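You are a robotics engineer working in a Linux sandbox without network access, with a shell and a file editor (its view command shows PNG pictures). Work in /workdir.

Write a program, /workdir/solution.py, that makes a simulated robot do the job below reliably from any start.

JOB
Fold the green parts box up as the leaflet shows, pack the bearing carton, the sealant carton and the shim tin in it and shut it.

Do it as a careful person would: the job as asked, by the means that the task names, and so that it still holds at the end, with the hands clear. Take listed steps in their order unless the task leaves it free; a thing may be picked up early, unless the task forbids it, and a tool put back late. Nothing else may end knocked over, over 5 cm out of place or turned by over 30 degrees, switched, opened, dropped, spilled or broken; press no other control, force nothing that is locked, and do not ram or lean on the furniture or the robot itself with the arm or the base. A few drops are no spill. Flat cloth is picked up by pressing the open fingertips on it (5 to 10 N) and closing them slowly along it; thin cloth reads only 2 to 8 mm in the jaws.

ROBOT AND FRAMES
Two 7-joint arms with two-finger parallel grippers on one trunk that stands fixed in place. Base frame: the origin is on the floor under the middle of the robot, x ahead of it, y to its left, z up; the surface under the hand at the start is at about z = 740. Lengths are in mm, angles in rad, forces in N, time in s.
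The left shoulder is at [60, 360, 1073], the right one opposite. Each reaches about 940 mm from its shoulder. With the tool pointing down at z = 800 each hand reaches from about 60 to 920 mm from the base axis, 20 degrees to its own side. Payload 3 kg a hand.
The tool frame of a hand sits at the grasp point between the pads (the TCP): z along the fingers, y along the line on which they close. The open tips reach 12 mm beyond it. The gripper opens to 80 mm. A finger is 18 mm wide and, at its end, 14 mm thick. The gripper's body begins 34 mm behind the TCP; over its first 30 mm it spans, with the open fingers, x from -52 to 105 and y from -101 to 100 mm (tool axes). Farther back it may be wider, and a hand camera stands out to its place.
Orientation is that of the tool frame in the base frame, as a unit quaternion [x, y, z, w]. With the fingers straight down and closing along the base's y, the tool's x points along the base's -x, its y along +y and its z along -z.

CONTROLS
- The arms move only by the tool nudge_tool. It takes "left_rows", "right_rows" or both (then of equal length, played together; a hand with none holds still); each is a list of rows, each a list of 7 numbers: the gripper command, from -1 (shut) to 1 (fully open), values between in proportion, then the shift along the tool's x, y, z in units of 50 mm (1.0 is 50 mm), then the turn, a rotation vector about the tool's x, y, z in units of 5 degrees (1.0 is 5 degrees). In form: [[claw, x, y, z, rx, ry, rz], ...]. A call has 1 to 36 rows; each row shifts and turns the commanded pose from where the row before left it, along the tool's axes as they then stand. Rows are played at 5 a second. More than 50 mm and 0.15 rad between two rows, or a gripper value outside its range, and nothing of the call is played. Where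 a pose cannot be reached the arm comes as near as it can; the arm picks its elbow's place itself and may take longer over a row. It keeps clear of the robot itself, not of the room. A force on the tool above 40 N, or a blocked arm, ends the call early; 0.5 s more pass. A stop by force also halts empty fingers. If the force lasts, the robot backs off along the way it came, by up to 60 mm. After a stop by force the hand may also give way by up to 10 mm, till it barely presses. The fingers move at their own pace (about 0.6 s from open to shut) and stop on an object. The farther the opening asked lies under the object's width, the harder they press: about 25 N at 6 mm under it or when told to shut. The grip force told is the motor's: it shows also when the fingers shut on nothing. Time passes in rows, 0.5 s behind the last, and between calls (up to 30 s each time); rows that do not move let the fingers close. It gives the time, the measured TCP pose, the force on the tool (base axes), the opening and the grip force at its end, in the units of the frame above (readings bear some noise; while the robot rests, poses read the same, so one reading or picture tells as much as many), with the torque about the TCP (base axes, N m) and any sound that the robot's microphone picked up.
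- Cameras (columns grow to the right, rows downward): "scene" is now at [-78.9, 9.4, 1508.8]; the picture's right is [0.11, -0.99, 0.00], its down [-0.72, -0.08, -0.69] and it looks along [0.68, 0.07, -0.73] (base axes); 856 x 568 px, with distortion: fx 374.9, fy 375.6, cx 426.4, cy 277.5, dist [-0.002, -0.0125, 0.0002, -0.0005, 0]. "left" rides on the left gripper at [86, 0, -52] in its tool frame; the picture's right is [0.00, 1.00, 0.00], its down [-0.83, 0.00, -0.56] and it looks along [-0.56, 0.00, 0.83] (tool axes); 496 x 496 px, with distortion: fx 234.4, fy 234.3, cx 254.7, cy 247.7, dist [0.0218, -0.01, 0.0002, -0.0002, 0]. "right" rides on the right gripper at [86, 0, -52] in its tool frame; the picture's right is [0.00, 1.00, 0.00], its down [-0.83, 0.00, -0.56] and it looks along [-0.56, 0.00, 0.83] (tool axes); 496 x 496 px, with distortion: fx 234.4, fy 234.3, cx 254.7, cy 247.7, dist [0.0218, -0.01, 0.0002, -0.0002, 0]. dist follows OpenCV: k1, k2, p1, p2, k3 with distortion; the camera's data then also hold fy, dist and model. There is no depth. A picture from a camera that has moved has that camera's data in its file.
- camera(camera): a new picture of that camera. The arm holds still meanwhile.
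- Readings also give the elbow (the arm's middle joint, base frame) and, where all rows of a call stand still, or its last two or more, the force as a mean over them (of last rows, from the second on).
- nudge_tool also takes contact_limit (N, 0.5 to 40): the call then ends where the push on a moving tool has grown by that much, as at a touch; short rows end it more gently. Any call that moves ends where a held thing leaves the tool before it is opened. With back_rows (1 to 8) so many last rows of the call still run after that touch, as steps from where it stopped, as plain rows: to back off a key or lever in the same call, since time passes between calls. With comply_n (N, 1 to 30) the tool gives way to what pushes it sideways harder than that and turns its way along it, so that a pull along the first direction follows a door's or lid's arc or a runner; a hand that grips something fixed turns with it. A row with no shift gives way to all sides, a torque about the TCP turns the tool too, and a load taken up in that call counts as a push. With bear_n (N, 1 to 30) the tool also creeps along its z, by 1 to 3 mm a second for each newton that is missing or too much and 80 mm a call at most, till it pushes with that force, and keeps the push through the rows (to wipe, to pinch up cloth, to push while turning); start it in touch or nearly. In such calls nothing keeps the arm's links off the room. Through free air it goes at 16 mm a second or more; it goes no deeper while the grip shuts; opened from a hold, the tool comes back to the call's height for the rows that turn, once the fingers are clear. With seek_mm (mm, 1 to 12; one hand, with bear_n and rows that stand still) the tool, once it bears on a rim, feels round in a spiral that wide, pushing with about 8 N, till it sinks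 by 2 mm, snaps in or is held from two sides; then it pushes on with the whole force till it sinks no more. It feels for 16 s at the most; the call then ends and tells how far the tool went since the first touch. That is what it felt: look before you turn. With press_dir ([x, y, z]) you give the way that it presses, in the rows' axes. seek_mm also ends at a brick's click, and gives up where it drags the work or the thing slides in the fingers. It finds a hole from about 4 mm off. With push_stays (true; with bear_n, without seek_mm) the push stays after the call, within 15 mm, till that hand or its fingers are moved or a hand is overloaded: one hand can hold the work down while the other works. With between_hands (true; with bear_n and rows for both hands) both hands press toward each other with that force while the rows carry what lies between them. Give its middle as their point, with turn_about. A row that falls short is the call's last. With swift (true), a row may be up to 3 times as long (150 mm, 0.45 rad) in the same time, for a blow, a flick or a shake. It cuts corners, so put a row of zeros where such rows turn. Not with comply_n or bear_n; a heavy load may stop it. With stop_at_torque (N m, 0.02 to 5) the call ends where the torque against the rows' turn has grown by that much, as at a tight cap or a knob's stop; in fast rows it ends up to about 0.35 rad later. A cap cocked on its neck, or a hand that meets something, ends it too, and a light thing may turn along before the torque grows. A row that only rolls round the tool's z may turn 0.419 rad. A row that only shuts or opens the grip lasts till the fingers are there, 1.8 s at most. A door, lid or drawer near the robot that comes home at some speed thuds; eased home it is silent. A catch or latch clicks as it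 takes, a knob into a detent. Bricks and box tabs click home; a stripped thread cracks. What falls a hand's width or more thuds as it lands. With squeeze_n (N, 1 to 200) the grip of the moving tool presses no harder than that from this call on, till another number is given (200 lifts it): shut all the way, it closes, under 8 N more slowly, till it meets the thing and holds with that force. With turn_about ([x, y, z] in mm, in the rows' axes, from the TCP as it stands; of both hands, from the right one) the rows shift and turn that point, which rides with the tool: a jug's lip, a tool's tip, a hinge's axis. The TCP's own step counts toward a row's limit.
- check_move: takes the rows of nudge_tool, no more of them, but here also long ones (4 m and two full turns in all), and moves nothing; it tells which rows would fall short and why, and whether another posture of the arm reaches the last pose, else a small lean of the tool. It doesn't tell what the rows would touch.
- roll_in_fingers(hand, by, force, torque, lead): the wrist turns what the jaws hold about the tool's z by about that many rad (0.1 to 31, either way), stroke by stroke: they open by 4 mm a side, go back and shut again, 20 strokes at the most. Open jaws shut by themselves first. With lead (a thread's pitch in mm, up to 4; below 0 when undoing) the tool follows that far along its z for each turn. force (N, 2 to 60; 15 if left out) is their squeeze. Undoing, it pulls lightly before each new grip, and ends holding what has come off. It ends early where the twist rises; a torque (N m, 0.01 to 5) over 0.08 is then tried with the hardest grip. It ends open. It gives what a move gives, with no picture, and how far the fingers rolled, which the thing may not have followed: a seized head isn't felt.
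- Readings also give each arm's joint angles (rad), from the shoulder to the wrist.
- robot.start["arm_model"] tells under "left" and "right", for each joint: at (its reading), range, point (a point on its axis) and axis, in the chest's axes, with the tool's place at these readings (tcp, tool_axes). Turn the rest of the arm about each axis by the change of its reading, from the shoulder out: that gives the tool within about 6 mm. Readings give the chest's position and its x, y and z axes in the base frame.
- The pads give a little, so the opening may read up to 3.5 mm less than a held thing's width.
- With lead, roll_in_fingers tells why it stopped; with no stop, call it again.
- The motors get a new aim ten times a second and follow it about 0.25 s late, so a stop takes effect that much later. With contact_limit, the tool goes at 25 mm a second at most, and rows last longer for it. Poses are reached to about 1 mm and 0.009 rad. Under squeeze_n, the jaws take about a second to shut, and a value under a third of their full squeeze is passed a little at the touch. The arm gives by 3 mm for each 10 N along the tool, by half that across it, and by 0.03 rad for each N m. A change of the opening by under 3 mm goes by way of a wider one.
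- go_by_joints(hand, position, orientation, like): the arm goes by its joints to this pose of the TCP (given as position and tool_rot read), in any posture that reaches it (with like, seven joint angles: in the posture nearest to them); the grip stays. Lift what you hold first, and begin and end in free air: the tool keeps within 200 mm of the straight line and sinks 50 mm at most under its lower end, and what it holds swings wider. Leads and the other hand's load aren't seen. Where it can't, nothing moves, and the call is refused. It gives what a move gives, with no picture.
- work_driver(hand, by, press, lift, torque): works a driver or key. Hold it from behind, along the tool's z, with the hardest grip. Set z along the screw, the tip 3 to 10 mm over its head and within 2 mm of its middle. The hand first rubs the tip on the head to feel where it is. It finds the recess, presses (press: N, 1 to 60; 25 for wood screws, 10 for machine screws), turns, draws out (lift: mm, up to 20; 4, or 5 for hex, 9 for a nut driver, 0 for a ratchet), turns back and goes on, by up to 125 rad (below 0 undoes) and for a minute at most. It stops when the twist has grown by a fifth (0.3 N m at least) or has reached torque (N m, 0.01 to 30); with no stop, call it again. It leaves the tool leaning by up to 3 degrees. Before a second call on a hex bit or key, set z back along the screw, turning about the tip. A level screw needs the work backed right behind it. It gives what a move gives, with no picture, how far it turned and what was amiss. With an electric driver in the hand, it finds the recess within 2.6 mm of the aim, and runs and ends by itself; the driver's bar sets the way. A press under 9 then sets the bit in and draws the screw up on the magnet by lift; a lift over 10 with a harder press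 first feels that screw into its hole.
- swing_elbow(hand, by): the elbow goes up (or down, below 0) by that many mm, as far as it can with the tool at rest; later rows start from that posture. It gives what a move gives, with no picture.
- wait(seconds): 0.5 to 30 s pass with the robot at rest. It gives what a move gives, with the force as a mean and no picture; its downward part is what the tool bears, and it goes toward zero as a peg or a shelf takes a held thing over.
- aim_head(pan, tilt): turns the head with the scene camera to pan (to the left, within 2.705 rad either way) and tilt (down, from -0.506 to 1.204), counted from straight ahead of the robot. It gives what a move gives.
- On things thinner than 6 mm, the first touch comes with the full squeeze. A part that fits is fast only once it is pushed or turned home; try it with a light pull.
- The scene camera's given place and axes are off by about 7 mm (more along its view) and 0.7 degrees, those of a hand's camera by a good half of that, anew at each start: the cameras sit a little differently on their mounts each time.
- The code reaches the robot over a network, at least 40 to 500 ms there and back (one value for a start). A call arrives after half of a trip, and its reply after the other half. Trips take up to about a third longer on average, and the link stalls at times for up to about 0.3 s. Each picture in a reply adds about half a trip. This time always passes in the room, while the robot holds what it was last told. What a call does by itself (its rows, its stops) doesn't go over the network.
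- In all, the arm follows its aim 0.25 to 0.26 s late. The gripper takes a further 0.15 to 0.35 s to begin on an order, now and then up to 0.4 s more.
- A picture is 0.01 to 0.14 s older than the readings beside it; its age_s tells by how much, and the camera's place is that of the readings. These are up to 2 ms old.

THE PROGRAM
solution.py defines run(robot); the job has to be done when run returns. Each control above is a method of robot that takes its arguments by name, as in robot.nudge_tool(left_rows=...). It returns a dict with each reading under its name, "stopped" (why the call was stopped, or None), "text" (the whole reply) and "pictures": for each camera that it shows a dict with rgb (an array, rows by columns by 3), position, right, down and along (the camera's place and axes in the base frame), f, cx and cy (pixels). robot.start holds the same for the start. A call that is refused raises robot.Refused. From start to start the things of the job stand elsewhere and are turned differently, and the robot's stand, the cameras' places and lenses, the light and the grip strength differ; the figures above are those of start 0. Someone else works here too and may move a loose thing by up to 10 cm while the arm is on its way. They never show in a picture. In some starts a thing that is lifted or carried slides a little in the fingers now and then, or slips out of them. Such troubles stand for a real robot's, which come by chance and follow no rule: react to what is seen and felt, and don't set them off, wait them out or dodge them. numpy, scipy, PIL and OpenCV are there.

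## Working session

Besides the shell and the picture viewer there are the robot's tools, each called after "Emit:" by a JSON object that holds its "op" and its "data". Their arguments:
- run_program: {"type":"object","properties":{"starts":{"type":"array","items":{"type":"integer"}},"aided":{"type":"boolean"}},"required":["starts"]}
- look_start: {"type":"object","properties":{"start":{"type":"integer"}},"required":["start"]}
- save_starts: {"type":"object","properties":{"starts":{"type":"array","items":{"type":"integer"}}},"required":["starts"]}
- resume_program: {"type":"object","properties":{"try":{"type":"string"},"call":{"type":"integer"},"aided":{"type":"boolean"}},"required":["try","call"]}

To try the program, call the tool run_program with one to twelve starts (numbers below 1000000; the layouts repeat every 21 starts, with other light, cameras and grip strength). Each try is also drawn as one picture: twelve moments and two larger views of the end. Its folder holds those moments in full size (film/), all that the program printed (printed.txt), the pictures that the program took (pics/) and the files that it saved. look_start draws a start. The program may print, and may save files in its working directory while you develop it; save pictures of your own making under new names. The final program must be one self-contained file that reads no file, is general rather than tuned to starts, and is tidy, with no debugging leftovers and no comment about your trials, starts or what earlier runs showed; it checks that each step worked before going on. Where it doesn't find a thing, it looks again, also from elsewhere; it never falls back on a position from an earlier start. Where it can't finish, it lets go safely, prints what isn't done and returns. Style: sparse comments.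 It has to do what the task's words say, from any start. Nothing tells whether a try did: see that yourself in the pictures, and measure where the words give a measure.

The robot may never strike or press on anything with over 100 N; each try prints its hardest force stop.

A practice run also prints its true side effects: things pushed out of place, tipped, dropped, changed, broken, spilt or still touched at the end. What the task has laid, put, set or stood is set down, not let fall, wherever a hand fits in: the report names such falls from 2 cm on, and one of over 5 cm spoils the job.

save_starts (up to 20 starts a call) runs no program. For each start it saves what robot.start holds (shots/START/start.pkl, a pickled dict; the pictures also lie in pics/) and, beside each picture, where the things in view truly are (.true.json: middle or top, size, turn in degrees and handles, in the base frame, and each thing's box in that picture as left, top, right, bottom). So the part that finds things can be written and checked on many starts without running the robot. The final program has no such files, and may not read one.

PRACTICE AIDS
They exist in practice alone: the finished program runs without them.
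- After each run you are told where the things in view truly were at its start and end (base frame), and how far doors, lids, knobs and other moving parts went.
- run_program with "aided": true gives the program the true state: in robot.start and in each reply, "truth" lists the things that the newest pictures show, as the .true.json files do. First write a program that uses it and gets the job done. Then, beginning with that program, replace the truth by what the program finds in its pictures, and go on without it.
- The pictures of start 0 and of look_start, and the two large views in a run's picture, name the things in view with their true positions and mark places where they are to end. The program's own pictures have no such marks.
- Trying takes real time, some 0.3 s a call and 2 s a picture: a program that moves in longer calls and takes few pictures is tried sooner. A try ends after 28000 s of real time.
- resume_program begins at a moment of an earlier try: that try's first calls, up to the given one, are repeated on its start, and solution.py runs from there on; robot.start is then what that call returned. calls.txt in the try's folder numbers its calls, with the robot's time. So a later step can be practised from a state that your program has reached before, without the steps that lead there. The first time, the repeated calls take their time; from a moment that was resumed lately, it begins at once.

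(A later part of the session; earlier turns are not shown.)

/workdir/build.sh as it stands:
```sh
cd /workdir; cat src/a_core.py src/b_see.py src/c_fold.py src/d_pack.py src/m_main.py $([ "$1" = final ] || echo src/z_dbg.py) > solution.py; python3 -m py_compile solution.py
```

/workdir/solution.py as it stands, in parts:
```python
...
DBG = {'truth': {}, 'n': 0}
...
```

Emit:
{"op": "run_program", "data": {"starts": [81,87,8], "aided": true}}

```text
start 81: the program ran to its end; ended at 106 s after 49 calls; force stops 0; side effects: none; picture: runs/080_start81/film.png
truly, at the start (base frame, mm): green parts box middle [662.0, 396.0, 741.0], turned -1.0 degrees; bearing carton middle [882.0, -38.0, 749.0], turned 172.0 degrees; green parts box inside top [662.0, 397.0, 743.0], turned -1.0 degrees; sealant carton middle [604.0, -45.0, 750.0], turned -19.0 degrees; shim tin middle [777.0, 24.0, 749.0], turned -44.0 degrees; green parts box left front ear middle [543.0, 275.0, 741.0], turned to -0.0 degrees (shut 90.0, open 0.0); green parts box left side middle [544.0, 397.0, 741.0], turned to 0.0 degrees (shut 90.0, open 0.0); green parts box left back ear middle [546.0, 520.0, 741.0], turned to 0.0 degrees (shut 90.0, open 0.0); green parts box front wall middle [661.0, 272.0, 741.0], turned to -0.0 degrees (shut 90.0, open 0.0); green parts box wall top middle [660.0, 243.0, 741.0], turned to -0.0 degrees (shut 90.0, open 0.0); green parts box inner wall middle [660.0, 213.0, 741.0], turned to -0.0 degrees (shut 90.0, open 0.0); green parts box back wall middle [664.0, 519.0, 741.0], turned to -0.0 degrees (shut 90.0, open 0.0); selector rail middle [576.0, -475.0, 759.0], turned -90.0 degrees; selector rail middle [620.0, -475.0, 759.0],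 turned -90.0 degrees; green parts box left lid wing middle [558.0, 642.0, 741.0], turned to 0.0 degrees (shut 90.0, open 0.0); selector rail middle [664.0, -475.0, 759.0], turned -90.0 degrees
truly, at the end (base frame, mm): green parts box middle [662.0, 396.0, 741.0], turned -1.0 degrees; bearing carton middle [620.0, -239.0, 749.0], turned 179.0 degrees; green parts box inside top [662.0, 397.0, 743.0], turned -1.0 degrees; sealant carton middle [604.0, -45.0, 750.0], turned -19.0 degrees; shim tin middle [777.0, 24.0, 749.0], turned -44.0 degrees; green parts box left side middle [544.0, 397.0, 741.0], turned to 0.0 degrees (shut 90.0, open 0.0); green parts box left front ear middle [543.0, 275.0, 741.0], turned to -0.0 degrees (shut 90.0, open 0.0); green parts box left back ear middle [546.0, 520.0, 741.0], turned to 0.0 degrees (shut 90.0, open 0.0); green parts box front wall middle [661.0, 272.0, 741.0], turned to -0.0 degrees (shut 90.0, open 0.0); green parts box wall top middle [660.0, 243.0, 741.0], turned to -0.0 degrees (shut 90.0, open 0.0); green parts box back wall middle [664.0, 519.0, 741.0], turned to -0.0 degrees (shut 90.0, open 0.0); green parts box inner wall middle [660.0, 213.0, 741.0], turned to -0.0 degrees (shut 90.0, open 0.0); green parts box right side middle [781.0, 394.0, 741.0], turned to 0.0 degrees (shut 90.0, open 0.0); green parts box right front ear middle [779.0, 271.0, 741.0], turned to -0.0 degrees (shut 90.0, open 0.0); green parts box right back ear middle [782.0, 517.0, 741.0], turned to 0.0 degrees (shut 90.0, open 0.0); green parts box left lid wing middle [558.0, 642.0, 741.0], turned to 0.0 degrees (shut 90.0, open 0.0)
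truly, parts that move: green parts box left front ear turns from 90 (shut) to 0 (open) degrees: -0 at the start, -0 to -0 on the way, -0 at the end; green parts box left side turns from 90 (shut) to 0 (open) degrees: 0 at the start, 0 to 0 on the way, 0 at the end; green parts box left back ear turns from 90 (shut) to 0 (open) degrees: 0 at the start, 0 to 0 on the way, 0 at the end; green parts box front wall turns from 90 (shut) to 0 (open) degrees: -0 at the start, -0 to -0 on the way, -0 at the end; green parts box wall top turns from 90 (shut) to 0 (open) degrees: -0 at the start, -0 to -0 on the way, -0 at the end; green parts box inner wall turns from 90 (shut) to 0 (open) degrees: -0 at the start, -0 to -0 on the way, -0 at the end; green parts box back wall turns from 90 (shut) to 0 (open) degrees: -0 at the start, -0 to -0 on the way, -0 at the end; green parts box left lid wing turns from 90 (shut) to 0 (open) degrees: 0 at the start, 0 to 0 on the way, 0 at the end
start bear [882.0, -38.0, 749.0] 172.0 0 seen [887.6 -35.2] dist 883
pushed bear [906.0, -24.0, 749.0] -174.0 0 seen [908.5 -21.3] dist 910
draw right
moved bear [854.0, -46.0, 749.0] -175.0 0 seen [856.  -43.2] dist 854
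moved bear [620.0, -239.0, 749.0] 179.0 0 seen [ 621.9 -241.5] dist 573

start 87: the program ran to its end; ended at 119 s after 49 calls; force stops 0; side effects: none; picture: runs/080_start87/film.png
truly, at the start (base frame, mm): green parts box middle [713.0, 41.0, 741.0], turned -1.0 degrees; bearing carton middle [582.0, -162.0, 749.0], turned 28.0 degrees; green parts box inside top [713.0, 43.0, 743.0], turned -1.0 degrees; sealant carton middle [629.0, -271.0, 750.0], turned 36.0 degrees; shim tin middle [930.0, -207.0, 749.0], turned -5.0 degrees; green parts box left back ear middle [597.0, 165.0, 741.0], turned to 0.0 degrees (shut 90.0, open 0.0); green parts box left lid wing middle [608.0, 287.0, 741.0], turned to 0.0 degrees (shut 90.0, open 0.0); green parts box back wall middle [715.0, 164.0, 741.0], turned to -0.0 degrees (shut 90.0, open 0.0); green parts box left side middle [595.0, 42.0, 741.0], turned to 0.0 degrees (shut 90.0, open 0.0); green parts box lid middle [716.0, 282.0, 741.0], turned to 0.0 degrees (shut 90.0, open 0.0); green parts box inner wall middle [711.0, -142.0, 741.0], turned to -0.0 degrees (shut 90.0, open 0.0); green parts box left front ear middle [594.0, -80.0, 741.0], turned to -0.0 degrees (shut 90.0, open 0.0); green parts box wall top middle [712.0, -112.0, 741.0], turned to -0.0 degrees (shut 90.0, open 0.0); green parts box right back ear middle [833.0, 162.0, 741.0], turned to 0.0 degrees (shut 90.0, open 0.0); green parts box lid flap middle [717.0, 396.0, 741.0], turned to 0.0 degrees (shut 90.0, open 0.0); green parts box right lid wing middle [824.0, 285.0, 741.0], turned to 0.0 degrees (shut 90.0, open 0.0)
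truly, at the end (base frame, mm): green parts box middle [713.0, 41.0, 741.0], turned -1.0 degrees; bearing carton middle [582.0, -162.0, 749.0], turned 28.0 degrees; green parts box inside top [713.0, 43.0, 743.0], turned -1.0 degrees; sealant carton middle [629.0, -271.0, 750.0], turned 36.0 degrees; shim tin middle [792.0, -240.0, 749.0], turned 2.0 degrees; green parts box inner wall middle [711.0, -142.0, 741.0], turned to -0.0 degrees (shut 90.0, open 0.0); green parts box wall top middle [712.0, -112.0, 741.0], turned to -0.0 degrees (shut 90.0, open 0.0); green parts box left front ear middle [594.0, -80.0, 741.0], turned to -0.0 degrees (shut 90.0, open 0.0); green parts box front wall middle [712.0, -82.0, 741.0], turned to -0.0 degrees (shut 90.0, open 0.0); green parts box left lid wing middle [608.0, 287.0, 741.0], turned to 0.0 degrees (shut 90.0, open 0.0); green parts box lid flap middle [717.0, 396.0, 741.0], turned to 0.0 degrees (shut 90.0, open 0.0); green parts box lid middle [716.0, 282.0, 741.0], turned to 0.0 degrees (shut 90.0, open 0.0); green parts box left side middle [595.0, 42.0, 741.0], turned to 0.0 degrees (shut 90.0, open 0.0); green parts box right front ear middle [830.0, -83.0, 741.0], turned to -0.0 degrees (shut 90.0, open 0.0); green parts box left back ear middle [597.0, 165.0, 741.0], turned to 0.0 degrees (shut 90.0, open 0.0); green parts box right side middle [831.0, 40.0, 741.0], turned to 0.0 degrees (shut 90.0, open 0.0)
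truly, parts that move: green parts box left back ear turns from 90 (shut) to 0 (open) degrees: 0 at the start, 0 to 0 on the way, 0 at the end; green parts box left lid wing turns from 90 (shut) to 0 (open) degrees: 0 at the start, 0 to 0 on the way, 0 at the end; green parts box back wall turns from 90 (shut) to 0 (open) degrees: -0 at the start, -0 to -0 on the way, -0 at the end; green parts box left side turns from 90 (shut) to 0 (open) degrees: 0 at the start, 0 to 0 on the way, 0 at the end; green parts box lid turns from 90 (shut) to 0 (open) degrees: 0 at the start, 0 to 0 on the way, 0 at the end; green parts box inner wall turns from 90 (shut) to 0 (open) degrees: -0 at the start, -0 to -0 on the way, -0 at the end; green parts box left front ear turns from 90 (shut) to 0 (open) degrees: -0 at the start, -0 to -0 on the way, -0 at the end; green parts box wall top turns from 90 (shut) to 0 (open) degrees: -0 at the start, -0 to -0 on the way, -0 at the end
start shim [930.0, -207.0, 749.0] -5.0 0 seen [ 934.2 -206.6] dist 883
pushed shim [950.0, -204.0, 749.0] 1.0 0 seen [ 952.7 -203.3] dist 904
draw right
moved shim [893.0, -213.0, 749.0] 1.0 0 seen [ 896.7 -213.2] dist 846
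moved shim [792.0, -240.0, 749.0] 2.0 0 seen [ 794.3 -240.5] dist 742

start 8: the program ran to its end; ended at 120 s after 45 calls; force stops 0; side effects: none; picture: runs/080_start8/film.png
truly, at the start (base frame, mm): green parts box middle [662.0, 212.0, 741.0], turned 20.0 degrees; bearing carton middle [658.0, -197.0, 749.0], turned -42.0 degrees; green parts box inside top [661.0, 214.0, 743.0], turned 20.0 degrees; sealant carton middle [797.0, -155.0, 750.0], turned 109.0 degrees; shim tin middle [569.0, -96.0, 749.0], turned 148.0 degrees; green parts box left back ear middle [508.0, 286.0, 741.0], turned to 0.0 degrees (shut 90.0, open 0.0); green parts box left side middle [551.0, 171.0, 741.0], turned to 0.0 degrees (shut 90.0, open 0.0); green parts box inner wall middle [726.0, 41.0, 741.0], turned to -0.0 degrees (shut 90.0, open 0.0); green parts box left front ear middle [594.0, 56.0, 741.0], turned to -0.0 degrees (shut 90.0, open 0.0); green parts box back wall middle [619.0, 328.0, 741.0], turned to -0.0 degrees (shut 90.0, open 0.0); green parts box wall top middle [715.0, 69.0, 741.0], turned to -0.0 degrees (shut 90.0, open 0.0); green parts box left lid wing middle [475.0, 404.0, 741.0], turned to 0.0 degrees (shut 90.0, open 0.0); green parts box front wall middle [705.0, 97.0, 741.0], turned to -0.0 degrees (shut 90.0, open 0.0); green parts box lid middle [577.0, 438.0, 741.0], turned to -0.0 degrees (shut 90.0, open 0.0); selector rail middle [664.0, -525.0, 759.0], turned -90.0 degrees; selector rail middle [620.0, -525.0, 759.0], turned -90.0 degrees
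truly, at the end (base frame, mm): green parts box middle [662.0, 212.0, 741.0], turned 20.0 degrees; bearing carton middle [658.0, -197.0, 749.0], turned -42.0 degrees; green parts box inside top [661.0, 214.0, 743.0], turned 20.0 degrees; sealant carton middle [809.0, -156.0, 750.0], turned 115.0 degrees; shim tin middle [569.0, -96.0, 749.0], turned 148.0 degrees; green parts box lid middle [577.0, 438.0, 741.0], turned to -0.0 degrees (shut 90.0, open 0.0); green parts box back wall middle [619.0, 328.0, 741.0], turned to -0.0 degrees (shut 90.0, open 0.0); green parts box left lid wing middle [475.0, 404.0, 741.0], turned to 0.0 degrees (shut 90.0, open 0.0); green parts box left back ear middle [508.0, 286.0, 741.0], turned to 0.0 degrees (shut 90.0, open 0.0); green parts box right lid wing middle [677.0, 479.0, 741.0], turned to 0.0 degrees (shut 90.0, open 0.0); green parts box lid flap middle [538.0, 545.0, 741.0], turned to 0.0 degrees (shut 90.0, open 0.0); green parts box right back ear middle [730.0, 368.0, 741.0], turned to 0.0 degrees (shut 90.0, open 0.0); green parts box inner wall middle [726.0, 41.0, 741.0], turned to -0.0 degrees (shut 90.0, open 0.0); green parts box left front ear middle [594.0, 56.0, 741.0], turned to -0.0 degrees (shut 90.0, open 0.0); green parts box left side middle [551.0, 171.0, 741.0], turned to 0.0 degrees (shut 90.0, open 0.0); green parts box wall top middle [715.0, 69.0, 741.0], turned to -0.0 degrees (shut 90.0, open 0.0)
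truly, parts that move: green parts box left back ear turns from 90 (shut) to 0 (open) degrees: 0 at the start, 0 to 0 on the way, 0 at the end; green parts box left side turns from 90 (shut) to 0 (open) degrees: 0 at the start, 0 to 0 on the way, 0 at the end; green parts box inner wall turns from 90 (shut) to 0 (open) degrees: -0 at the start, -0 to -0 on the way, -0 at the end; green parts box left front ear turns from 90 (shut) to 0 (open) degrees: -0 at the start, -0 to -0 on the way, -0 at the end; green parts box back wall turns from 90 (shut) to 0 (open) degrees: -0 at the start, -0 to -0 on the way, -0 at the end; green parts box wall top turns from 90 (shut) to 0 (open) degrees: -0 at the start, -0 to -0 on the way, -0 at the end; green parts box left lid wing turns from 90 (shut) to 0 (open) degrees: 0 at the start, 0 to 0 on the way, 0 at the end; green parts box front wall turns from 90 (shut) to 0 (open) degrees: -0 at the start, -0 to -0 on the way, -0 at the end
start seal [797.0, -155.0, 750.0] 109.0 0 seen [ 795.2 -155.1] dist 765
pushed seal [921.0, -122.0, 750.0] 105.0 0 seen [ 918.3 -121.3] dist 893
draw right
moved seal [865.0, -136.0, 750.0] 115.0 0 seen [ 862.3 -135.9] dist 836
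draw right
moved seal [809.0, -156.0, 750.0] 115.0 0 seen [ 807.2 -155.4] dist 776
```

```bash
cd /workdir && export OMP_NUM_THREADS=1 OPENBLAS_NUM_THREADS=1; python3 tmp/mock.py 2>&1 | grep -c "folded, packed and shut"; python3 tmp/mc2.py 18 35 95 116 150 208 223 275 285; timeout 200 python3 tmp/mc.py 0 60; sh build.sh final; grep -c "DBG\|truth" solution.py; cp -r src bak/src_081; cp solution.py bak/solution_final_081.py
```

```text
20
18 18 bear [967.  11. 174.] 940 the bearing carton lies where it cannot be moved [] 7
35 15 seal [934. -90. 146.] 866 ok ['rD', 'ra35', 'ra0'] 4
95 15 seal [929.   4. 170.] 879 ok ['lD', 'ra0', 'ra40'] 4
116 16 shim [931. -82.  98.] 887 ok ['rD', 'ri20', 'ra0'] 15
150 10 seal [966. -12. 175.] 912 the sealant carton lies where it cannot be moved [] 4
208 8 seal [ 878. -179.  100.] 820 ok ['rD', 'ra0', 'ri0'] 3
223 3 shim [ 983. -253.    0.] 903 the shim tin lies where it cannot be moved [] 10
275 15 seal [ 962. -113.  147.] 885 ok ['rD', 'ra0', 'ra40'] 4
285 5 shim [ 963.  -74. -120.] 920 the shim tin lies where it cannot be moved [] 10
9 bad 4 tmax 15
13 seal [ 624. -180.  170.] out the sealant carton lies where it cannot be moved 170 ['ra0', 'ri0'] 0
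35 shim [708.  11.  29.] in ok 86 ['ra0', 'ra0'] 0
37 seal [672. -96. 179.] in ok 81 ['ra0', 'ri0'] 0
41 shim [698.  21.  63.] in ok 82 ['ra0', 'ra0'] 0
45 bear [696. -67. 140.] in ok 84 ['ra0', 'S', 'S', 'S', 'ri0', 'S', 'S', 'S'] 0
55 seal [716. -47.  91.] in ok 85 ['ra0', 'ri0'] 0
58 seal [ 759. -145.   59.] out the sealant carton lies where it cannot be moved 167 ['ra0', 'ri0'] 0
60 bad 2 tmax 0
0
```

Emit:
{"op": "run_program", "data": {"starts": [78,89,90,91,92,93,94,95,96,97,98,99], "aided": false}}

```text
start 78: the program ran to its end; ended at 937 s after 376 calls; force stops 0; side effects: none; picture: runs/081_start78/film.png
truly, at the start (base frame, mm): green parts box middle [719.0, 216.0, 741.0], turned -2.0 degrees; bearing carton middle [764.0, -140.0, 749.0], turned 80.0 degrees; green parts box inside top [719.0, 218.0, 743.0], turned -2.0 degrees; sealant carton middle [882.0, -72.0, 750.0], turned 161.0 degrees; shim tin middle [661.0, -195.0, 749.0], turned -94.0 degrees; green parts box left side middle [601.0, 220.0, 741.0], turned to 0.0 degrees (shut 90.0, open 0.0); green parts box left back ear middle [605.0, 343.0, 741.0], turned to 0.0 degrees (shut 90.0, open 0.0); green parts box left front ear middle [598.0, 98.0, 741.0], turned to -0.0 degrees (shut 90.0, open 0.0); green parts box back wall middle [723.0, 340.0, 741.0], turned to -0.0 degrees (shut 90.0, open 0.0); green parts box left lid wing middle [619.0, 465.0, 741.0], turned to 0.0 degrees (shut 90.0, open 0.0); green parts box front wall middle [715.0, 93.0, 741.0], turned to -0.0 degrees (shut 90.0, open 0.0); green parts box lid middle [727.0, 458.0, 741.0], turned to 0.0 degrees (shut 90.0, open 0.0); green parts box wall top middle [715.0, 63.0, 741.0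], turned to -0.0 degrees (shut 90.0, open 0.0); green parts box inner wall middle [714.0, 34.0, 741.0], turned to -0.0 degrees (shut 90.0, open 0.0); selector rail middle [620.0, -525.0, 759.0], turned -90.0 degrees; selector rail middle [576.0, -525.0, 759.0], turned -90.0 degrees
truly, at the end (base frame, mm): green parts box middle [647.0, -33.0, 741.0], turned 0.0 degrees; green parts box wall top middle [647.0, -127.0, 795.0], turned to 84.8 degrees (shut 90.0, open 0.0); green parts box left lid wing middle [559.0, -30.0, 774.0], turned to 87.9 degrees (shut 90.0, open 0.0); green parts box left side middle [555.0, -34.0, 768.0], turned to 89.2 degrees (shut 90.0, open 0.0); green parts box lid flap middle [647.0, -118.0, 774.0], turned to 87.8 degrees (shut 90.0, open 0.0); green parts box left back ear middle [584.0, 60.0, 768.0], turned to 89.4 degrees (shut 90.0, open 0.0); green parts box lid middle [647.0, -26.0, 795.0], turned to 91.9 degrees (shut 90.0, open 0.0); green parts box inner wall middle [647.0, -123.0, 769.0], turned to 94.4 degrees (shut 90.0, open 0.0); green parts box front wall middle [647.0, -130.0, 768.0], turned to 89.5 degrees (shut 90.0, open 0.0); green parts box back wall middle [647.0, 65.0, 768.0], turned to 87.6 degrees (shut 90.0, open 0.0); green parts box right side middle [739.0, -33.0, 768.0], turned to 89.2 degrees (shut 90.0, open 0.0)
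truly, parts that move: green parts box left side turns from 90 (shut) to 0 (open) degrees: 0 at the start, 0 to 147.1 on the way, 89.2 at the end; green parts box left back ear turns from 90 (shut) to 0 (open) degrees: 0 at the start, -28.5 to 141 on the way, 89.4 at the end; green parts box left front ear turns from 90 (shut) to 0 (open) degrees: -0 at the start, -28.6 to 144.6 on the way, 89.6 at the end; green parts box back wall turns from 90 (shut) to 0 (open) degrees: -0 at the start, -1.1 to 90.5 on the way, 87.6 at the end; green parts box left lid wing turns from 90 (shut) to 0 (open) degrees: 0 at the start, 0 to 148.9 on the way, 87.9 at the end; green parts box front wall turns from 90 (shut) to 0 (open) degrees: -0 at the start, -0.1 to 91 on the way, 89.5 at the end; green parts box lid turns from 90 (shut) to 0 (open) degrees: 0 at the start, -0.2 to 91.9 on the way, 91.9 at the end; green parts box wall top turns from 90 (shut) to 0 (open) degrees: -0 at the start, -0.6 to 89 on the way, 84.8 at the end
The box is folded, packed and shut.

start 89: the program ran to its end; ended at 994 s after 394 calls; force stops 0; side effects: none; picture: runs/081_start89/film.png
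truly, at the start (base frame, mm): green parts box middle [704.0, 273.0, 741.0], turned 19.0 degrees; bearing carton middle [578.0, 50.0, 749.0], turned -155.0 degrees; green parts box inside top [704.0, 274.0, 743.0], turned 19.0 degrees; sealant carton middle [726.0, -88.0, 750.0], turned 59.0 degrees; shim tin middle [903.0, -90.0, 749.0], turned -134.0 degrees; green parts box left side middle [593.0, 234.0, 741.0], turned to 0.0 degrees (shut 90.0, open 0.0); green parts box left back ear middle [552.0, 350.0, 741.0], turned to 0.0 degrees (shut 90.0, open 0.0); green parts box left front ear middle [633.0, 118.0, 741.0], turned to -0.0 degrees (shut 90.0, open 0.0); green parts box back wall middle [664.0, 389.0, 741.0], turned to -0.0 degrees (shut 90.0, open 0.0); green parts box left lid wing middle [522.0, 468.0, 741.0], turned to 0.0 degrees (shut 90.0, open 0.0); selector rail middle [576.0, -525.0, 759.0], turned -90.0 degrees; selector rail middle [620.0, -525.0, 759.0], turned -90.0 degrees; selector rail middle [664.0, -525.0, 759.0], turned -90.0 degrees; green parts box front wall middle [745.0, 156.0, 741.0], turned to -0.0 degrees (shut 90.0, open 0.0); green parts box lid middle [625.0, 500.0, 741.0], turned to 0.0 degrees (shut 90.0, open 0.0); green parts box wall top middle [755.0, 128.0, 741.0], turned to -0.0 degrees (shut 90.0, open 0.0)
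truly, at the end (base frame, mm): green parts box wall top middle [651.0, -129.0, 795.0], turned to 85.1 degrees (shut 90.0, open 0.0); green parts box left lid wing middle [563.0, -33.0, 774.0], turned to 89.3 degrees (shut 90.0, open 0.0); green parts box left side middle [558.0, -37.0, 768.0], turned to 89.3 degrees (shut 90.0, open 0.0); green parts box left back ear middle [586.0, 57.0, 768.0], turned to 89.4 degrees (shut 90.0, open 0.0); green parts box lid flap middle [651.0, -121.0, 773.0], turned to 87.5 degrees (shut 90.0, open 0.0); green parts box inner wall middle [651.0, -125.0, 769.0], turned to 94.1 degrees (shut 90.0, open 0.0); green parts box lid middle [650.0, -28.0, 795.0], turned to 92.2 degrees (shut 90.0, open 0.0); green parts box front wall middle [651.0, -132.0, 768.0], turned to 89.5 degrees (shut 90.0, open 0.0); green parts box back wall middle [649.0, 62.0, 768.0], turned to 87.6 degrees (shut 90.0, open 0.0); green parts box right side middle [742.0, -35.0, 768.0], turned to 89.3 degrees (shut 90.0, open 0.0)
truly, parts that move: green parts box left side turns from 90 (shut) to 0 (open) degrees: 0 at the start, 0 to 147 on the way, 89.3 at the end; green parts box left back ear turns from 90 (shut) to 0 (open) degrees: 0 at the start, -28.3 to 141.7 on the way, 89.4 at the end; green parts box left front ear turns from 90 (shut) to 0 (open) degrees: -0 at the start, -28.4 to 143.8 on the way, 89.6 at the end; green parts box back wall turns from 90 (shut) to 0 (open) degrees: -0 at the start, -1.7 to 90.5 on the way, 87.6 at the end; green parts box left lid wing turns from 90 (shut) to 0 (open) degrees: 0 at the start, 0 to 151.5 on the way, 89.3 at the end; green parts box front wall turns from 90 (shut) to 0 (open) degrees: -0 at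 the start, -0 to 91.6 on the way, 89.5 at the end; green parts box lid turns from 90 (shut) to 0 (open) degrees: 0 at the start, -0.7 to 92.2 on the way, 92.2 at the end; green parts box wall top turns from 90 (shut) to 0 (open) degrees: -0 at the start, -0.4 to 88.9 on the way, 85.1 at the end
The box is folded, packed and shut.

start 90: the program ran to its end; ended at 1136 s after 446 calls; force stops 0; side effects: none; picture: runs/081_start90/film.png
truly, at the start (base frame, mm): green parts box middle [707.0, 368.0, 741.0], turned 6.0 degrees; bearing carton middle [634.0, 63.0, 749.0], turned -98.0 degrees; green parts box inside top [707.0, 369.0, 743.0], turned 6.0 degrees; sealant carton middle [850.0, 75.0, 750.0], turned 167.0 degrees; shim tin middle [755.0, -35.0, 749.0], turned 65.0 degrees; green parts box left side middle [590.0, 355.0, 741.0], turned to 0.0 degrees (shut 90.0, open 0.0); green parts box left front ear middle [603.0, 233.0, 741.0], turned to -0.0 degrees (shut 90.0, open 0.0); green parts box left back ear middle [576.0, 477.0, 741.0], turned to 0.0 degrees (shut 90.0, open 0.0); green parts box front wall middle [721.0, 245.0, 741.0], turned to -0.0 degrees (shut 90.0, open 0.0); green parts box back wall middle [694.0, 490.0, 741.0], turned to -0.0 degrees (shut 90.0, open 0.0); green parts box wall top middle [724.0, 215.0, 741.0], turned to -0.0 degrees (shut 90.0, open 0.0); green parts box left lid wing middle [573.0, 599.0, 741.0], turned to 0.0 degrees (shut 90.0, open 0.0); green parts box inner wall middle [727.0, 186.0, 741.0], turned to -0.0 degrees (shut 90.0, open 0.0); selector rail middle [626.0, -425.0, 759.0], turned -90.0 degrees
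truly, at the end (base frame, mm): green parts box wall top middle [646.0, -130.0, 795.0], turned to 84.7 degrees (shut 90.0, open 0.0); green parts box left lid wing middle [559.0, -32.0, 773.0], turned to 88.0 degrees (shut 90.0, open 0.0); green parts box left side middle [555.0, -36.0, 768.0], turned to 89.3 degrees (shut 90.0, open 0.0); green parts box lid flap middle [646.0, -122.0, 772.0], turned to 87.2 degrees (shut 90.0, open 0.0); green parts box inner wall middle [646.0, -127.0, 769.0], turned to 94.5 degrees (shut 90.0, open 0.0); green parts box left back ear middle [586.0, 57.0, 768.0], turned to 89.5 degrees (shut 90.0, open 0.0); green parts box front wall middle [646.0, -134.0, 768.0], turned to 89.5 degrees (shut 90.0, open 0.0); green parts box lid middle [647.0, -30.0, 794.0], turned to 92.5 degrees (shut 90.0, open 0.0); green parts box back wall middle [648.0, 61.0, 768.0], turned to 87.6 degrees (shut 90.0, open 0.0); green parts box right side middle [739.0, -38.0, 768.0], turned to 89.3 degrees (shut 90.0, open 0.0); selector rail middle [626.0, -425.0, 759.0], turned -90.0 degrees; selector rail middle [670.0, -425.0, 759.0], turned -90.0 degrees; selector rail middle [714.0, -425.0, 759.0], turned -90.0 degrees
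truly, parts that move: green parts box left side turns from 90 (shut) to 0 (open) degrees: 0 at the start, -0.2 to 147.8 on the way, 89.3 at the end; green parts box left front ear turns from 90 (shut) to 0 (open) degrees: -0 at the start, -30.4 to 141.9 on the way, 89.6 at the end; green parts box left back ear turns from 90 (shut) to 0 (open) degrees: 0 at the start, -32.1 to 140.2 on the way, 89.5 at the end; green parts box front wall turns from 90 (shut) to 0 (open) degrees: -0 at the start, -0 to 91.2 on the way, 89.5 at the end; green parts box back wall turns from 90 (shut) to 0 (open) degrees: -0 at the start, -1.2 to 90.5 on the way, 87.6 at the end; green parts box wall top turns from 90 (shut) to 0 (open) degrees: -0 at the start, -0.4 to 89.1 on the way, 84.7 at the end; green parts box left lid wing turns from 90 (shut) to 0 (open) degrees: 0 at the start, -0.7 to 149 on the way, 88 at the end; green parts box inner wall turns from 90 (shut) to 0 (open) degrees: -0 at the start, -0.2 to 121.7 on the way, 94.5 at the end
The box is folded, packed and shut.

start 91: the program ran to its end; ended at 929 s after 398 calls; force stops 0; side effects: none; picture: runs/081_start91/film.png
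truly, at the start (base frame, mm): green parts box middle [677.0, 252.0, 741.0], turned -18.0 degrees; bearing carton middle [627.0, 6.0, 749.0], turned -129.0 degrees; green parts box inside top [677.0, 253.0, 743.0], turned -18.0 degrees; sealant carton middle [759.0, -120.0, 750.0], turned 41.0 degrees; shim tin middle [715.0, 4.0, 749.0], turned 60.0 degrees; green parts box left back ear middle [603.0, 405.0, 741.0], turned to 0.0 degrees (shut 90.0, open 0.0); green parts box left side middle [564.0, 289.0, 741.0], turned to 0.0 degrees (shut 90.0, open 0.0); green parts box back wall middle [715.0, 369.0, 741.0], turned to -0.0 degrees (shut 90.0, open 0.0); green parts box left lid wing middle [651.0, 518.0, 741.0], turned to 0.0 degrees (shut 90.0, open 0.0); selector rail middle [620.0, -475.0, 759.0], turned -90.0 degrees; selector rail middle [664.0, -475.0, 759.0], turned -90.0 degrees; green parts box left front ear middle [526.0, 173.0, 741.0], turned to -0.0 degrees (shut 90.0, open 0.0); selector rail middle [576.0, -475.0, 759.0], turned -90.0 degrees; green parts box lid middle [753.0, 481.0, 741.0], turned to 0.0 degrees (shut 90.0, open 0.0); green parts box front wall middle [638.0, 135.0, 741.0], turned to -0.0 degrees (shut 90.0, open 0.0); green parts box wall top middle [628.0, 106.0, 741.0], turned to -0.0 degrees (shut 90.0, open 0.0)
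truly, at the end (base frame, mm): green parts box wall top middle [655.0, -127.0, 795.0], turned to 85.0 degrees (shut 90.0, open 0.0); green parts box left lid wing middle [565.0, -31.0, 772.0], turned to 88.2 degrees (shut 90.0, open 0.0); green parts box left side middle [561.0, -35.0, 768.0], turned to 89.4 degrees (shut 90.0, open 0.0); green parts box left back ear middle [589.0, 59.0, 768.0], turned to 89.5 degrees (shut 90.0, open 0.0); green parts box lid flap middle [655.0, -118.0, 770.0], turned to 86.6 degrees (shut 90.0, open 0.0); green parts box inner wall middle [655.0, -123.0, 769.0], turned to 94.2 degrees (shut 90.0, open 0.0); green parts box front wall middle [655.0, -130.0, 768.0], turned to 89.5 degrees (shut 90.0, open 0.0); green parts box lid middle [653.0, -26.0, 793.0], turned to 93.2 degrees (shut 90.0, open 0.0); green parts box back wall middle [651.0, 65.0, 768.0], turned to 87.6 degrees (shut 90.0, open 0.0); green parts box right side middle [745.0, -31.0, 768.0], turned to 89.4 degrees (shut 90.0, open 0.0); selector rail middle [576.0, -475.0, 759.0], turned -90.0 degrees; selector rail middle [620.0, -475.0, 759.0], turned -90.0 degrees; selector rail middle [664.0, -475.0, 759.0], turned -90.0 degrees
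truly, parts that move: green parts box left back ear turns from 90 (shut) to 0 (open) degrees: 0 at the start, -30.5 to 145.9 on the way, 89.5 at the end; green parts box left side turns from 90 (shut) to 0 (open) degrees: 0 at the start, 0 to 147.5 on the way, 89.4 at the end; green parts box back wall turns from 90 (shut) to 0 (open) degrees: -0 at the start, -1.5 to 90.5 on the way, 87.6 at the end; green parts box left lid wing turns from 90 (shut) to 0 (open) degrees: 0 at the start, 0 to 149.8 on the way, 88.2 at the end; green parts box left front ear turns from 90 (shut) to 0 (open) degrees: -0 at the start, -28.9 to 145.2 on the way, 89.6 at the end; green parts box lid turns from 90 (shut) to 0 (open) degrees: 0 at the start, -0.6 to 93.2 on the way, 93.2 at the end; green parts box front wall turns from 90 (shut) to 0 (open) degrees: -0 at the start, -0.1 to 91 on the way, 89.5 at the end; green parts box wall top turns from 90 (shut) to 0 (open) degrees: -0 at the start, -0.4 to 89.2 on the way, 85 at the end
The box is folded, packed and shut.

start 92: the program ran to its end; ended at 897 s after 389 calls; force stops 1, the hardest at 40 N; side effects: none; picture: runs/081_start92/film.png
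truly, at the start (base frame, mm): green parts box middle [662.0, 212.0, 741.0], turned 20.0 degrees; bearing carton middle [658.0, -197.0, 749.0], turned -42.0 degrees; green parts box inside top [661.0, 214.0, 743.0], turned 20.0 degrees; sealant carton middle [797.0, -155.0, 750.0], turned 109.0 degrees; shim tin middle [569.0, -96.0, 749.0], turned 148.0 degrees; green parts box left back ear middle [508.0, 286.0, 741.0], turned to 0.0 degrees (shut 90.0, open 0.0); green parts box left side middle [551.0, 171.0, 741.0], turned to 0.0 degrees (shut 90.0, open 0.0); green parts box left lid wing middle [475.0, 404.0, 741.0], turned to 0.0 degrees (shut 90.0, open 0.0); green parts box back wall middle [619.0, 328.0, 741.0], turned to -0.0 degrees (shut 90.0, open 0.0); green parts box left front ear middle [594.0, 56.0, 741.0], turned to -0.0 degrees (shut 90.0, open 0.0); green parts box lid middle [577.0, 438.0, 741.0], turned to -0.0 degrees (shut 90.0, open 0.0); green parts box front wall middle [705.0, 97.0, 741.0], turned to -0.0 degrees (shut 90.0, open 0.0); green parts box right back ear middle [730.0, 368.0, 741.0], turned to 0.0 degrees (shut 90.0, open 0.0); green parts box wall top middle [715.0, 69.0, 741.0], turned to -0.0 degrees (shut 90.0, open 0.0); green parts box right side middle [773.0, 254.0, 741.0], turned to 0.0 degrees (shut 90.0, open 0.0); selector rail middle [576.0, -525.0, 759.0], turned -90.0 degrees
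truly, at the end (base frame, mm): green parts box wall top middle [635.0, -131.0, 795.0], turned to 84.1 degrees (shut 90.0, open 0.0); green parts box left lid wing middle [552.0, -29.0, 773.0], turned to 88.0 degrees (shut 90.0, open 0.0); green parts box left side middle [548.0, -33.0, 768.0], turned to 89.3 degrees (shut 90.0, open 0.0); green parts box left back ear middle [582.0, 59.0, 768.0], turned to 89.6 degrees (shut 90.0, open 0.0); green parts box lid flap middle [636.0, -122.0, 772.0], turned to 87.2 degrees (shut 90.0, open 0.0); green parts box inner wall middle [635.0, -127.0, 769.0], turned to 95.1 degrees (shut 90.0, open 0.0); green parts box front wall middle [635.0, -134.0, 768.0], turned to 89.5 degrees (shut 90.0, open 0.0); green parts box lid middle [640.0, -30.0, 794.0], turned to 92.5 degrees (shut 90.0, open 0.0); green parts box back wall middle [645.0, 60.0, 768.0], turned to 87.6 degrees (shut 90.0, open 0.0); green parts box right side middle [732.0, -42.0, 768.0], turned to 89.3 degrees (shut 90.0, open 0.0)
truly, parts that move: green parts box left back ear turns from 90 (shut) to 0 (open) degrees: 0 at the start, -27.9 to 145.4 on the way, 89.6 at the end; green parts box left side turns from 90 (shut) to 0 (open) degrees: 0 at the start, 0 to 146.9 on the way, 89.3 at the end; green parts box left lid wing turns from 90 (shut) to 0 (open) degrees: 0 at the start, 0 to 149 on the way, 88 at the end; green parts box back wall turns from 90 (shut) to 0 (open) degrees: -0 at the start, -1.6 to 90.5 on the way, 87.6 at the end; green parts box left front ear turns from 90 (shut) to 0 (open) degrees: -0 at the start, -27.9 to 142.4 on the way, 89.6 at the end; green parts box lid turns from 90 (shut) to 0 (open) degrees: -0 at the start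, -0.6 to 92.5 on the way, 92.5 at the end; green parts box front wall turns from 90 (shut) to 0 (open) degrees: -0 at the start, -0 to 91.7 on the way, 89.5 at the end; green parts box right back ear turns from 90 (shut) to 0 (open) degrees: 0 at the start, -27.9 to 144.8 on the way, 89.7 at the end
The box is folded, packed and shut.

start 93: the program ran to its end; ended at 1081 s after 410 calls; force stops 0; side effects: none; picture: runs/081_start93/film.png
truly, at the start (base frame, mm): green parts box middle [657.0, 243.0, 741.0], turned 10.0 degrees; bearing carton middle [821.0, -80.0, 749.0], turned -153.0 degrees; green parts box inside top [657.0, 244.0, 743.0], turned 10.0 degrees; sealant carton middle [632.0, -89.0, 750.0], turned -68.0 degrees; shim tin middle [729.0, -87.0, 749.0], turned -113.0 degrees; green parts box back wall middle [636.0, 364.0, 741.0], turned to -0.0 degrees (shut 90.0, open 0.0); green parts box left side middle [541.0, 222.0, 741.0], turned to 0.0 degrees (shut 90.0, open 0.0); green parts box left back ear middle [520.0, 343.0, 741.0], turned to 0.0 degrees (shut 90.0, open 0.0); green parts box right side middle [773.0, 263.0, 741.0], turned to 0.0 degrees (shut 90.0, open 0.0); green parts box right back ear middle [752.0, 383.0, 741.0], turned to 0.0 degrees (shut 90.0, open 0.0); green parts box front wall middle [678.0, 121.0, 741.0], turned to -0.0 degrees (shut 90.0, open 0.0); green parts box inner wall middle [688.0, 63.0, 741.0], turned to -0.0 degrees (shut 90.0, open 0.0); green parts box lid middle [616.0, 480.0, 741.0], turned to 0.0 degrees (shut 90.0, open 0.0); green parts box left front ear middle [562.0, 102.0, 741.0], turned to -0.0 degrees (shut 90.0, open 0.0); green parts box wall top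 middle [683.0, 92.0, 741.0], turned to -0.0 degrees (shut 90.0, open 0.0); green parts box left lid wing middle [509.0, 465.0, 741.0], turned to 0.0 degrees (shut 90.0, open 0.0)
truly, at the end (base frame, mm): green parts box middle [652.0, -37.0, 741.0], turned 1.0 degrees; green parts box wall top middle [653.0, -130.0, 795.0], turned to 84.8 degrees (shut 90.0, open 0.0); green parts box left lid wing middle [565.0, -34.0, 774.0], turned to 89.6 degrees (shut 90.0, open 0.0); green parts box left side middle [560.0, -38.0, 768.0], turned to 89.3 degrees (shut 90.0, open 0.0); green parts box lid flap middle [653.0, -122.0, 773.0], turned to 87.4 degrees (shut 90.0, open 0.0); green parts box left back ear middle [588.0, 56.0, 768.0], turned to 89.6 degrees (shut 90.0, open 0.0); green parts box inner wall middle [653.0, -126.0, 769.0], turned to 94.4 degrees (shut 90.0, open 0.0); green parts box lid middle [652.0, -29.0, 795.0], turned to 92.3 degrees (shut 90.0, open 0.0); green parts box front wall middle [653.0, -133.0, 768.0], turned to 89.5 degrees (shut 90.0, open 0.0); green parts box back wall middle [650.0, 61.0, 768.0], turned to 87.6 degrees (shut 90.0, open 0.0); green parts box right side middle [744.0, -35.0, 768.0], turned to 89.3 degrees (shut 90.0, open 0.0)
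truly, parts that move: green parts box back wall turns from 90 (shut) to 0 (open) degrees: -0 at the start, -1.8 to 90.5 on the way, 87.6 at the end; green parts box left side turns from 90 (shut) to 0 (open) degrees: 0 at the start, 0 to 147 on the way, 89.3 at the end; green parts box left back ear turns from 90 (shut) to 0 (open) degrees: 0 at the start, -28.5 to 141.6 on the way, 89.6 at the end; green parts box right side turns from 90 (shut) to 0 (open) degrees: 0 at the start, 0 to 146.9 on the way, 89.3 at the end; green parts box right back ear turns from 90 (shut) to 0 (open) degrees: 0 at the start, -27.9 to 144.4 on the way, 89.6 at the end; green parts box front wall turns from 90 (shut) to 0 (open) degrees: -0 at the start, -0 to 91.1 on the way, 89.5 at the end; green parts box inner wall turns from 90 (shut) to 0 (open) degrees: -0 at the start, -0.1 to 121.3 on the way, 94.4 at the end; green parts box lid turns from 90 (shut) to 0 (open) degrees: 0 at the start, -0.7 to 92.3 on the way, 92.3 at the end
The box is folded, packed and shut.

start 94: the program ran to its end; ended at 863 s after 377 calls; force stops 0; side effects: none; picture: runs/081_start94/film.png
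truly, at the start (base frame, mm): green parts box middle [645.0, 199.0, 741.0], turned -2.0 degrees; bearing carton middle [709.0, -209.0, 749.0], turned -118.0 degrees; green parts box inside top [645.0, 200.0, 743.0], turned -2.0 degrees; sealant carton middle [870.0, -15.0, 750.0], turned 166.0 degrees; shim tin middle [820.0, -253.0, 749.0], turned -165.0 degrees; green parts box left side middle [527.0, 203.0, 741.0], turned to -0.0 degrees (shut 90.0, open 0.0); green parts box left back ear middle [532.0, 325.0, 741.0], turned to 0.0 degrees (shut 90.0, open 0.0); green parts box left front ear middle [523.0, 81.0, 741.0], turned to -0.0 degrees (shut 90.0, open 0.0); green parts box back wall middle [650.0, 322.0, 741.0], turned to -0.0 degrees (shut 90.0, open 0.0); green parts box front wall middle [641.0, 76.0, 741.0], turned to -0.0 degrees (shut 90.0, open 0.0); green parts box wall top middle [640.0, 46.0, 741.0], turned to -0.0 degrees (shut 90.0, open 0.0); green parts box right side middle [763.0, 195.0, 741.0], turned to 0.0 degrees (shut 90.0, open 0.0); green parts box inner wall middle [639.0, 16.0, 741.0], turned to -0.0 degrees (shut 90.0, open 0.0); green parts box left lid wing middle [546.0, 447.0, 741.0], turned to 0.0 degrees (shut 90.0, open 0.0); green parts box right back ear middle [768.0, 317.0, 741.0], turned to 0.0 degrees (shut 90.0, open 0.0); green parts box lid middle [654.0, 440.0, 741.0], turned to 0.0 degrees (shut 90.0, open 0.0)
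truly, at the end (base frame, mm): green parts box wall top middle [635.0, -126.0, 795.0], turned to 84.7 degrees (shut 90.0, open 0.0); green parts box left lid wing middle [551.0, -25.0, 773.0], turned to 88.0 degrees (shut 90.0, open 0.0); green parts box left side middle [547.0, -29.0, 768.0], turned to 89.3 degrees (shut 90.0, open 0.0); green parts box left back ear middle [580.0, 63.0, 768.0], turned to 89.6 degrees (shut 90.0, open 0.0); green parts box lid flap middle [635.0, -118.0, 771.0], turned to 87.0 degrees (shut 90.0, open 0.0); green parts box inner wall middle [635.0, -122.0, 769.0], turned to 94.5 degrees (shut 90.0, open 0.0); green parts box front wall middle [634.0, -129.0, 768.0], turned to 89.5 degrees (shut 90.0, open 0.0); green parts box lid middle [639.0, -25.0, 794.0], turned to 92.8 degrees (shut 90.0, open 0.0); green parts box back wall middle [643.0, 65.0, 768.0], turned to 87.6 degrees (shut 90.0, open 0.0); green parts box right side middle [730.0, -37.0, 768.0], turned to 89.3 degrees (shut 90.0, open 0.0)
truly, parts that move: green parts box left side turns from 90 (shut) to 0 (open) degrees: -0 at the start, -0 to 147.2 on the way, 89.3 at the end; green parts box left back ear turns from 90 (shut) to 0 (open) degrees: 0 at the start, -29.2 to 146.1 on the way, 89.6 at the end; green parts box left front ear turns from 90 (shut) to 0 (open) degrees: -0 at the start, -29.2 to 143.3 on the way, 89.6 at the end; green parts box back wall turns from 90 (shut) to 0 (open) degrees: -0 at the start, -1.9 to 90.5 on the way, 87.6 at the end; green parts box front wall turns from 90 (shut) to 0 (open) degrees: -0 at the start, -0 to 91.6 on the way, 89.5 at the end; green parts box wall top turns from 90 (shut) to 0 (open) degrees: -0 at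 the start, -0.6 to 88.6 on the way, 84.7 at the end; green parts box right side turns from 90 (shut) to 0 (open) degrees: 0 at the start, 0 to 147 on the way, 89.3 at the end; green parts box inner wall turns from 90 (shut) to 0 (open) degrees: -0 at the start, -0.4 to 121.2 on the way, 94.5 at the end
The box is folded, packed and shut.

start 95: the program ran to its end; ended at 959 s after 388 calls; force stops 0; side effects: none; picture: runs/081_start95/film.png
truly, at the start (base frame, mm): green parts box middle [731.0, 233.0, 741.0], turned 7.0 degrees; bearing carton middle [734.0, -72.0, 749.0], turned 59.0 degrees; green parts box inside top [730.0, 235.0, 743.0], turned 7.0 degrees; sealant carton middle [570.0, -160.0, 750.0], turned 88.0 degrees; shim tin middle [642.0, -54.0, 749.0], turned -46.0 degrees; green parts box left back ear middle [598.0, 340.0, 741.0], turned to 0.0 degrees (shut 90.0, open 0.0); green parts box left side middle [613.0, 219.0, 741.0], turned to 0.0 degrees (shut 90.0, open 0.0); green parts box back wall middle [715.0, 356.0, 741.0], turned to -0.0 degrees (shut 90.0, open 0.0); green parts box left lid wing middle [593.0, 463.0, 741.0], turned to 0.0 degrees (shut 90.0, open 0.0); green parts box left front ear middle [629.0, 97.0, 741.0], turned to -0.0 degrees (shut 90.0, open 0.0); green parts box lid middle [701.0, 473.0, 741.0], turned to 0.0 degrees (shut 90.0, open 0.0); green parts box front wall middle [746.0, 111.0, 741.0], turned to -0.0 degrees (shut 90.0, open 0.0); selector rail middle [576.0, -525.0, 759.0], turned -90.0 degrees; selector rail middle [620.0, -525.0, 759.0], turned -90.0 degrees; green parts box wall top middle [750.0, 81.0, 741.0], turned to -0.0 degrees (shut 90.0, open 0.0);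 green parts box right back ear middle [832.0, 370.0, 741.0], turned to 0.0 degrees (shut 90.0, open 0.0)
truly, at the end (base frame, mm): green parts box wall top middle [650.0, -126.0, 795.0], turned to 85.4 degrees (shut 90.0, open 0.0); green parts box left lid wing middle [562.0, -29.0, 773.0], turned to 88.0 degrees (shut 90.0, open 0.0); green parts box left side middle [558.0, -32.0, 768.0], turned to 89.4 degrees (shut 90.0, open 0.0); green parts box left back ear middle [587.0, 61.0, 768.0], turned to 89.5 degrees (shut 90.0, open 0.0); green parts box lid flap middle [650.0, -118.0, 770.0], turned to 86.8 degrees (shut 90.0, open 0.0); green parts box inner wall middle [650.0, -122.0, 769.0], turned to 93.8 degrees (shut 90.0, open 0.0); green parts box front wall middle [649.0, -129.0, 768.0], turned to 89.5 degrees (shut 90.0, open 0.0); green parts box lid middle [650.0, -25.0, 793.0], turned to 93.0 degrees (shut 90.0, open 0.0); green parts box back wall middle [650.0, 65.0, 768.0], turned to 87.6 degrees (shut 90.0, open 0.0); green parts box right side middle [741.0, -33.0, 768.0], turned to 89.4 degrees (shut 90.0, open 0.0)
truly, parts that move: green parts box left back ear turns from 90 (shut) to 0 (open) degrees: 0 at the start, -27.9 to 142.9 on the way, 89.5 at the end; green parts box left side turns from 90 (shut) to 0 (open) degrees: 0 at the start, 0 to 146.8 on the way, 89.4 at the end; green parts box back wall turns from 90 (shut) to 0 (open) degrees: -0 at the start, -1.3 to 90.5 on the way, 87.6 at the end; green parts box left lid wing turns from 90 (shut) to 0 (open) degrees: 0 at the start, 0 to 147.6 on the way, 88 at the end; green parts box left front ear turns from 90 (shut) to 0 (open) degrees: -0 at the start, -27.9 to 145.4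 on the way, 89.6 at the end; green parts box lid turns from 90 (shut) to 0 (open) degrees: 0 at the start, -0.6 to 93 on the way, 93 at the end; green parts box front wall turns from 90 (shut) to 0 (open) degrees: -0 at the start, -0 to 90.9 on the way, 89.5 at the end; green parts box wall top turns from 90 (shut) to 0 (open) degrees: -0 at the start, -0.6 to 89.5 on the way, 85.4 at the end
The box is folded, packed and shut.

start 96: the program ran to its end; ended at 1028 s after 427 calls; force stops 0; side effects: none; picture: runs/081_start96/film.png
truly, at the start (base frame, mm): green parts box middle [747.0, 283.0, 741.0], turned -5.0 degrees; bearing carton middle [616.0, -78.0, 749.0], turned -137.0 degrees; green parts box inside top [748.0, 285.0, 743.0], turned -5.0 degrees; sealant carton middle [755.0, -84.0, 750.0], turned -136.0 degrees; shim tin middle [756.0, 32.0, 749.0], turned 44.0 degrees; green parts box left back ear middle [640.0, 415.0, 741.0], turned to 0.0 degrees (shut 90.0, open 0.0); green parts box left side middle [630.0, 293.0, 741.0], turned to 0.0 degrees (shut 90.0, open 0.0); green parts box left front ear middle [620.0, 171.0, 741.0], turned to -0.0 degrees (shut 90.0, open 0.0); green parts box left lid wing middle [660.0, 536.0, 741.0], turned to 0.0 degrees (shut 90.0, open 0.0); green parts box back wall middle [757.0, 406.0, 741.0], turned to -0.0 degrees (shut 90.0, open 0.0); green parts box inner wall middle [733.0, 102.0, 741.0], turned to -0.0 degrees (shut 90.0, open 0.0); green parts box lid middle [767.0, 524.0, 741.0], turned to 0.0 degrees (shut 90.0, open 0.0); green parts box front wall middle [737.0, 161.0, 741.0], turned to -0.0 degrees (shut 90.0, open 0.0); green parts box wall top middle [735.0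, 131.0, 741.0], turned to -0.0 degrees (shut 90.0, open 0.0); selector rail middle [620.0, -425.0, 759.0], turned -90.0 degrees; selector rail middle [664.0, -425.0, 759.0], turned -90.0 degrees
truly, at the end (base frame, mm): green parts box wall top middle [650.0, -131.0, 795.0], turned to 83.8 degrees (shut 90.0, open 0.0); green parts box left lid wing middle [562.0, -35.0, 772.0], turned to 88.2 degrees (shut 90.0, open 0.0); green parts box left side middle [558.0, -38.0, 768.0], turned to 89.3 degrees (shut 90.0, open 0.0); green parts box inner wall middle [650.0, -127.0, 769.0], turned to 95.4 degrees (shut 90.0, open 0.0); green parts box lid flap middle [650.0, -123.0, 769.0], turned to 88.7 degrees (shut 90.0, open 0.0); green parts box front wall middle [650.0, -134.0, 768.0], turned to 89.5 degrees (shut 90.0, open 0.0); green parts box lid middle [649.0, -32.0, 793.0], turned to 91.4 degrees (shut 90.0, open 0.0); green parts box back wall middle [649.0, 59.0, 768.0], turned to 89.6 degrees (shut 90.0, open 0.0); green parts box right side middle [741.0, -37.0, 768.0], turned to 89.3 degrees (shut 90.0, open 0.0); selector rail middle [576.0, -425.0, 759.0], turned -90.0 degrees; selector rail middle [620.0, -425.0, 759.0], turned -90.0 degrees; selector rail middle [664.0, -425.0, 759.0], turned -90.0 degrees
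truly, parts that move: green parts box left back ear turns from 90 (shut) to 0 (open) degrees: 0 at the start, -27.9 to 147 on the way, 89.6 at the end; green parts box left side turns from 90 (shut) to 0 (open) degrees: 0 at the start, 0 to 146.6 on the way, 89.3 at the end; green parts box left front ear turns from 90 (shut) to 0 (open) degrees: -0 at the start, -27.9 to 143.5 on the way, 89.6 at the end; green parts box left lid wing turns from 90 (shut) to 0 (open) degrees: 0 at the start, 0 to 150 on the way, 88.2 at the end; green parts box back wall turns from 90 (shut) to 0 (open) degrees: -0 at the start, -1.4 to 90.5 on the way, 89.6 at the end; green parts box inner wall turns from 90 (shut) to 0 (open) degrees: -0 at the start, -0.1 to 121.8 on the way, 95.4 at the end; green parts box lid turns from 90 (shut) to 0 (open) degrees: 0 at the start, -0.4 to 91.4 on the way, 91.4 at the end; green parts box front wall turns from 90 (shut) to 0 (open) degrees: -0 at the start, -0 to 91.1 on the way, 89.5 at the end
The box is folded, packed and shut.

start 97: the program ran to its end; ended at 1039 s after 402 calls; force stops 0; side effects: none; picture: runs/081_start97/film.png
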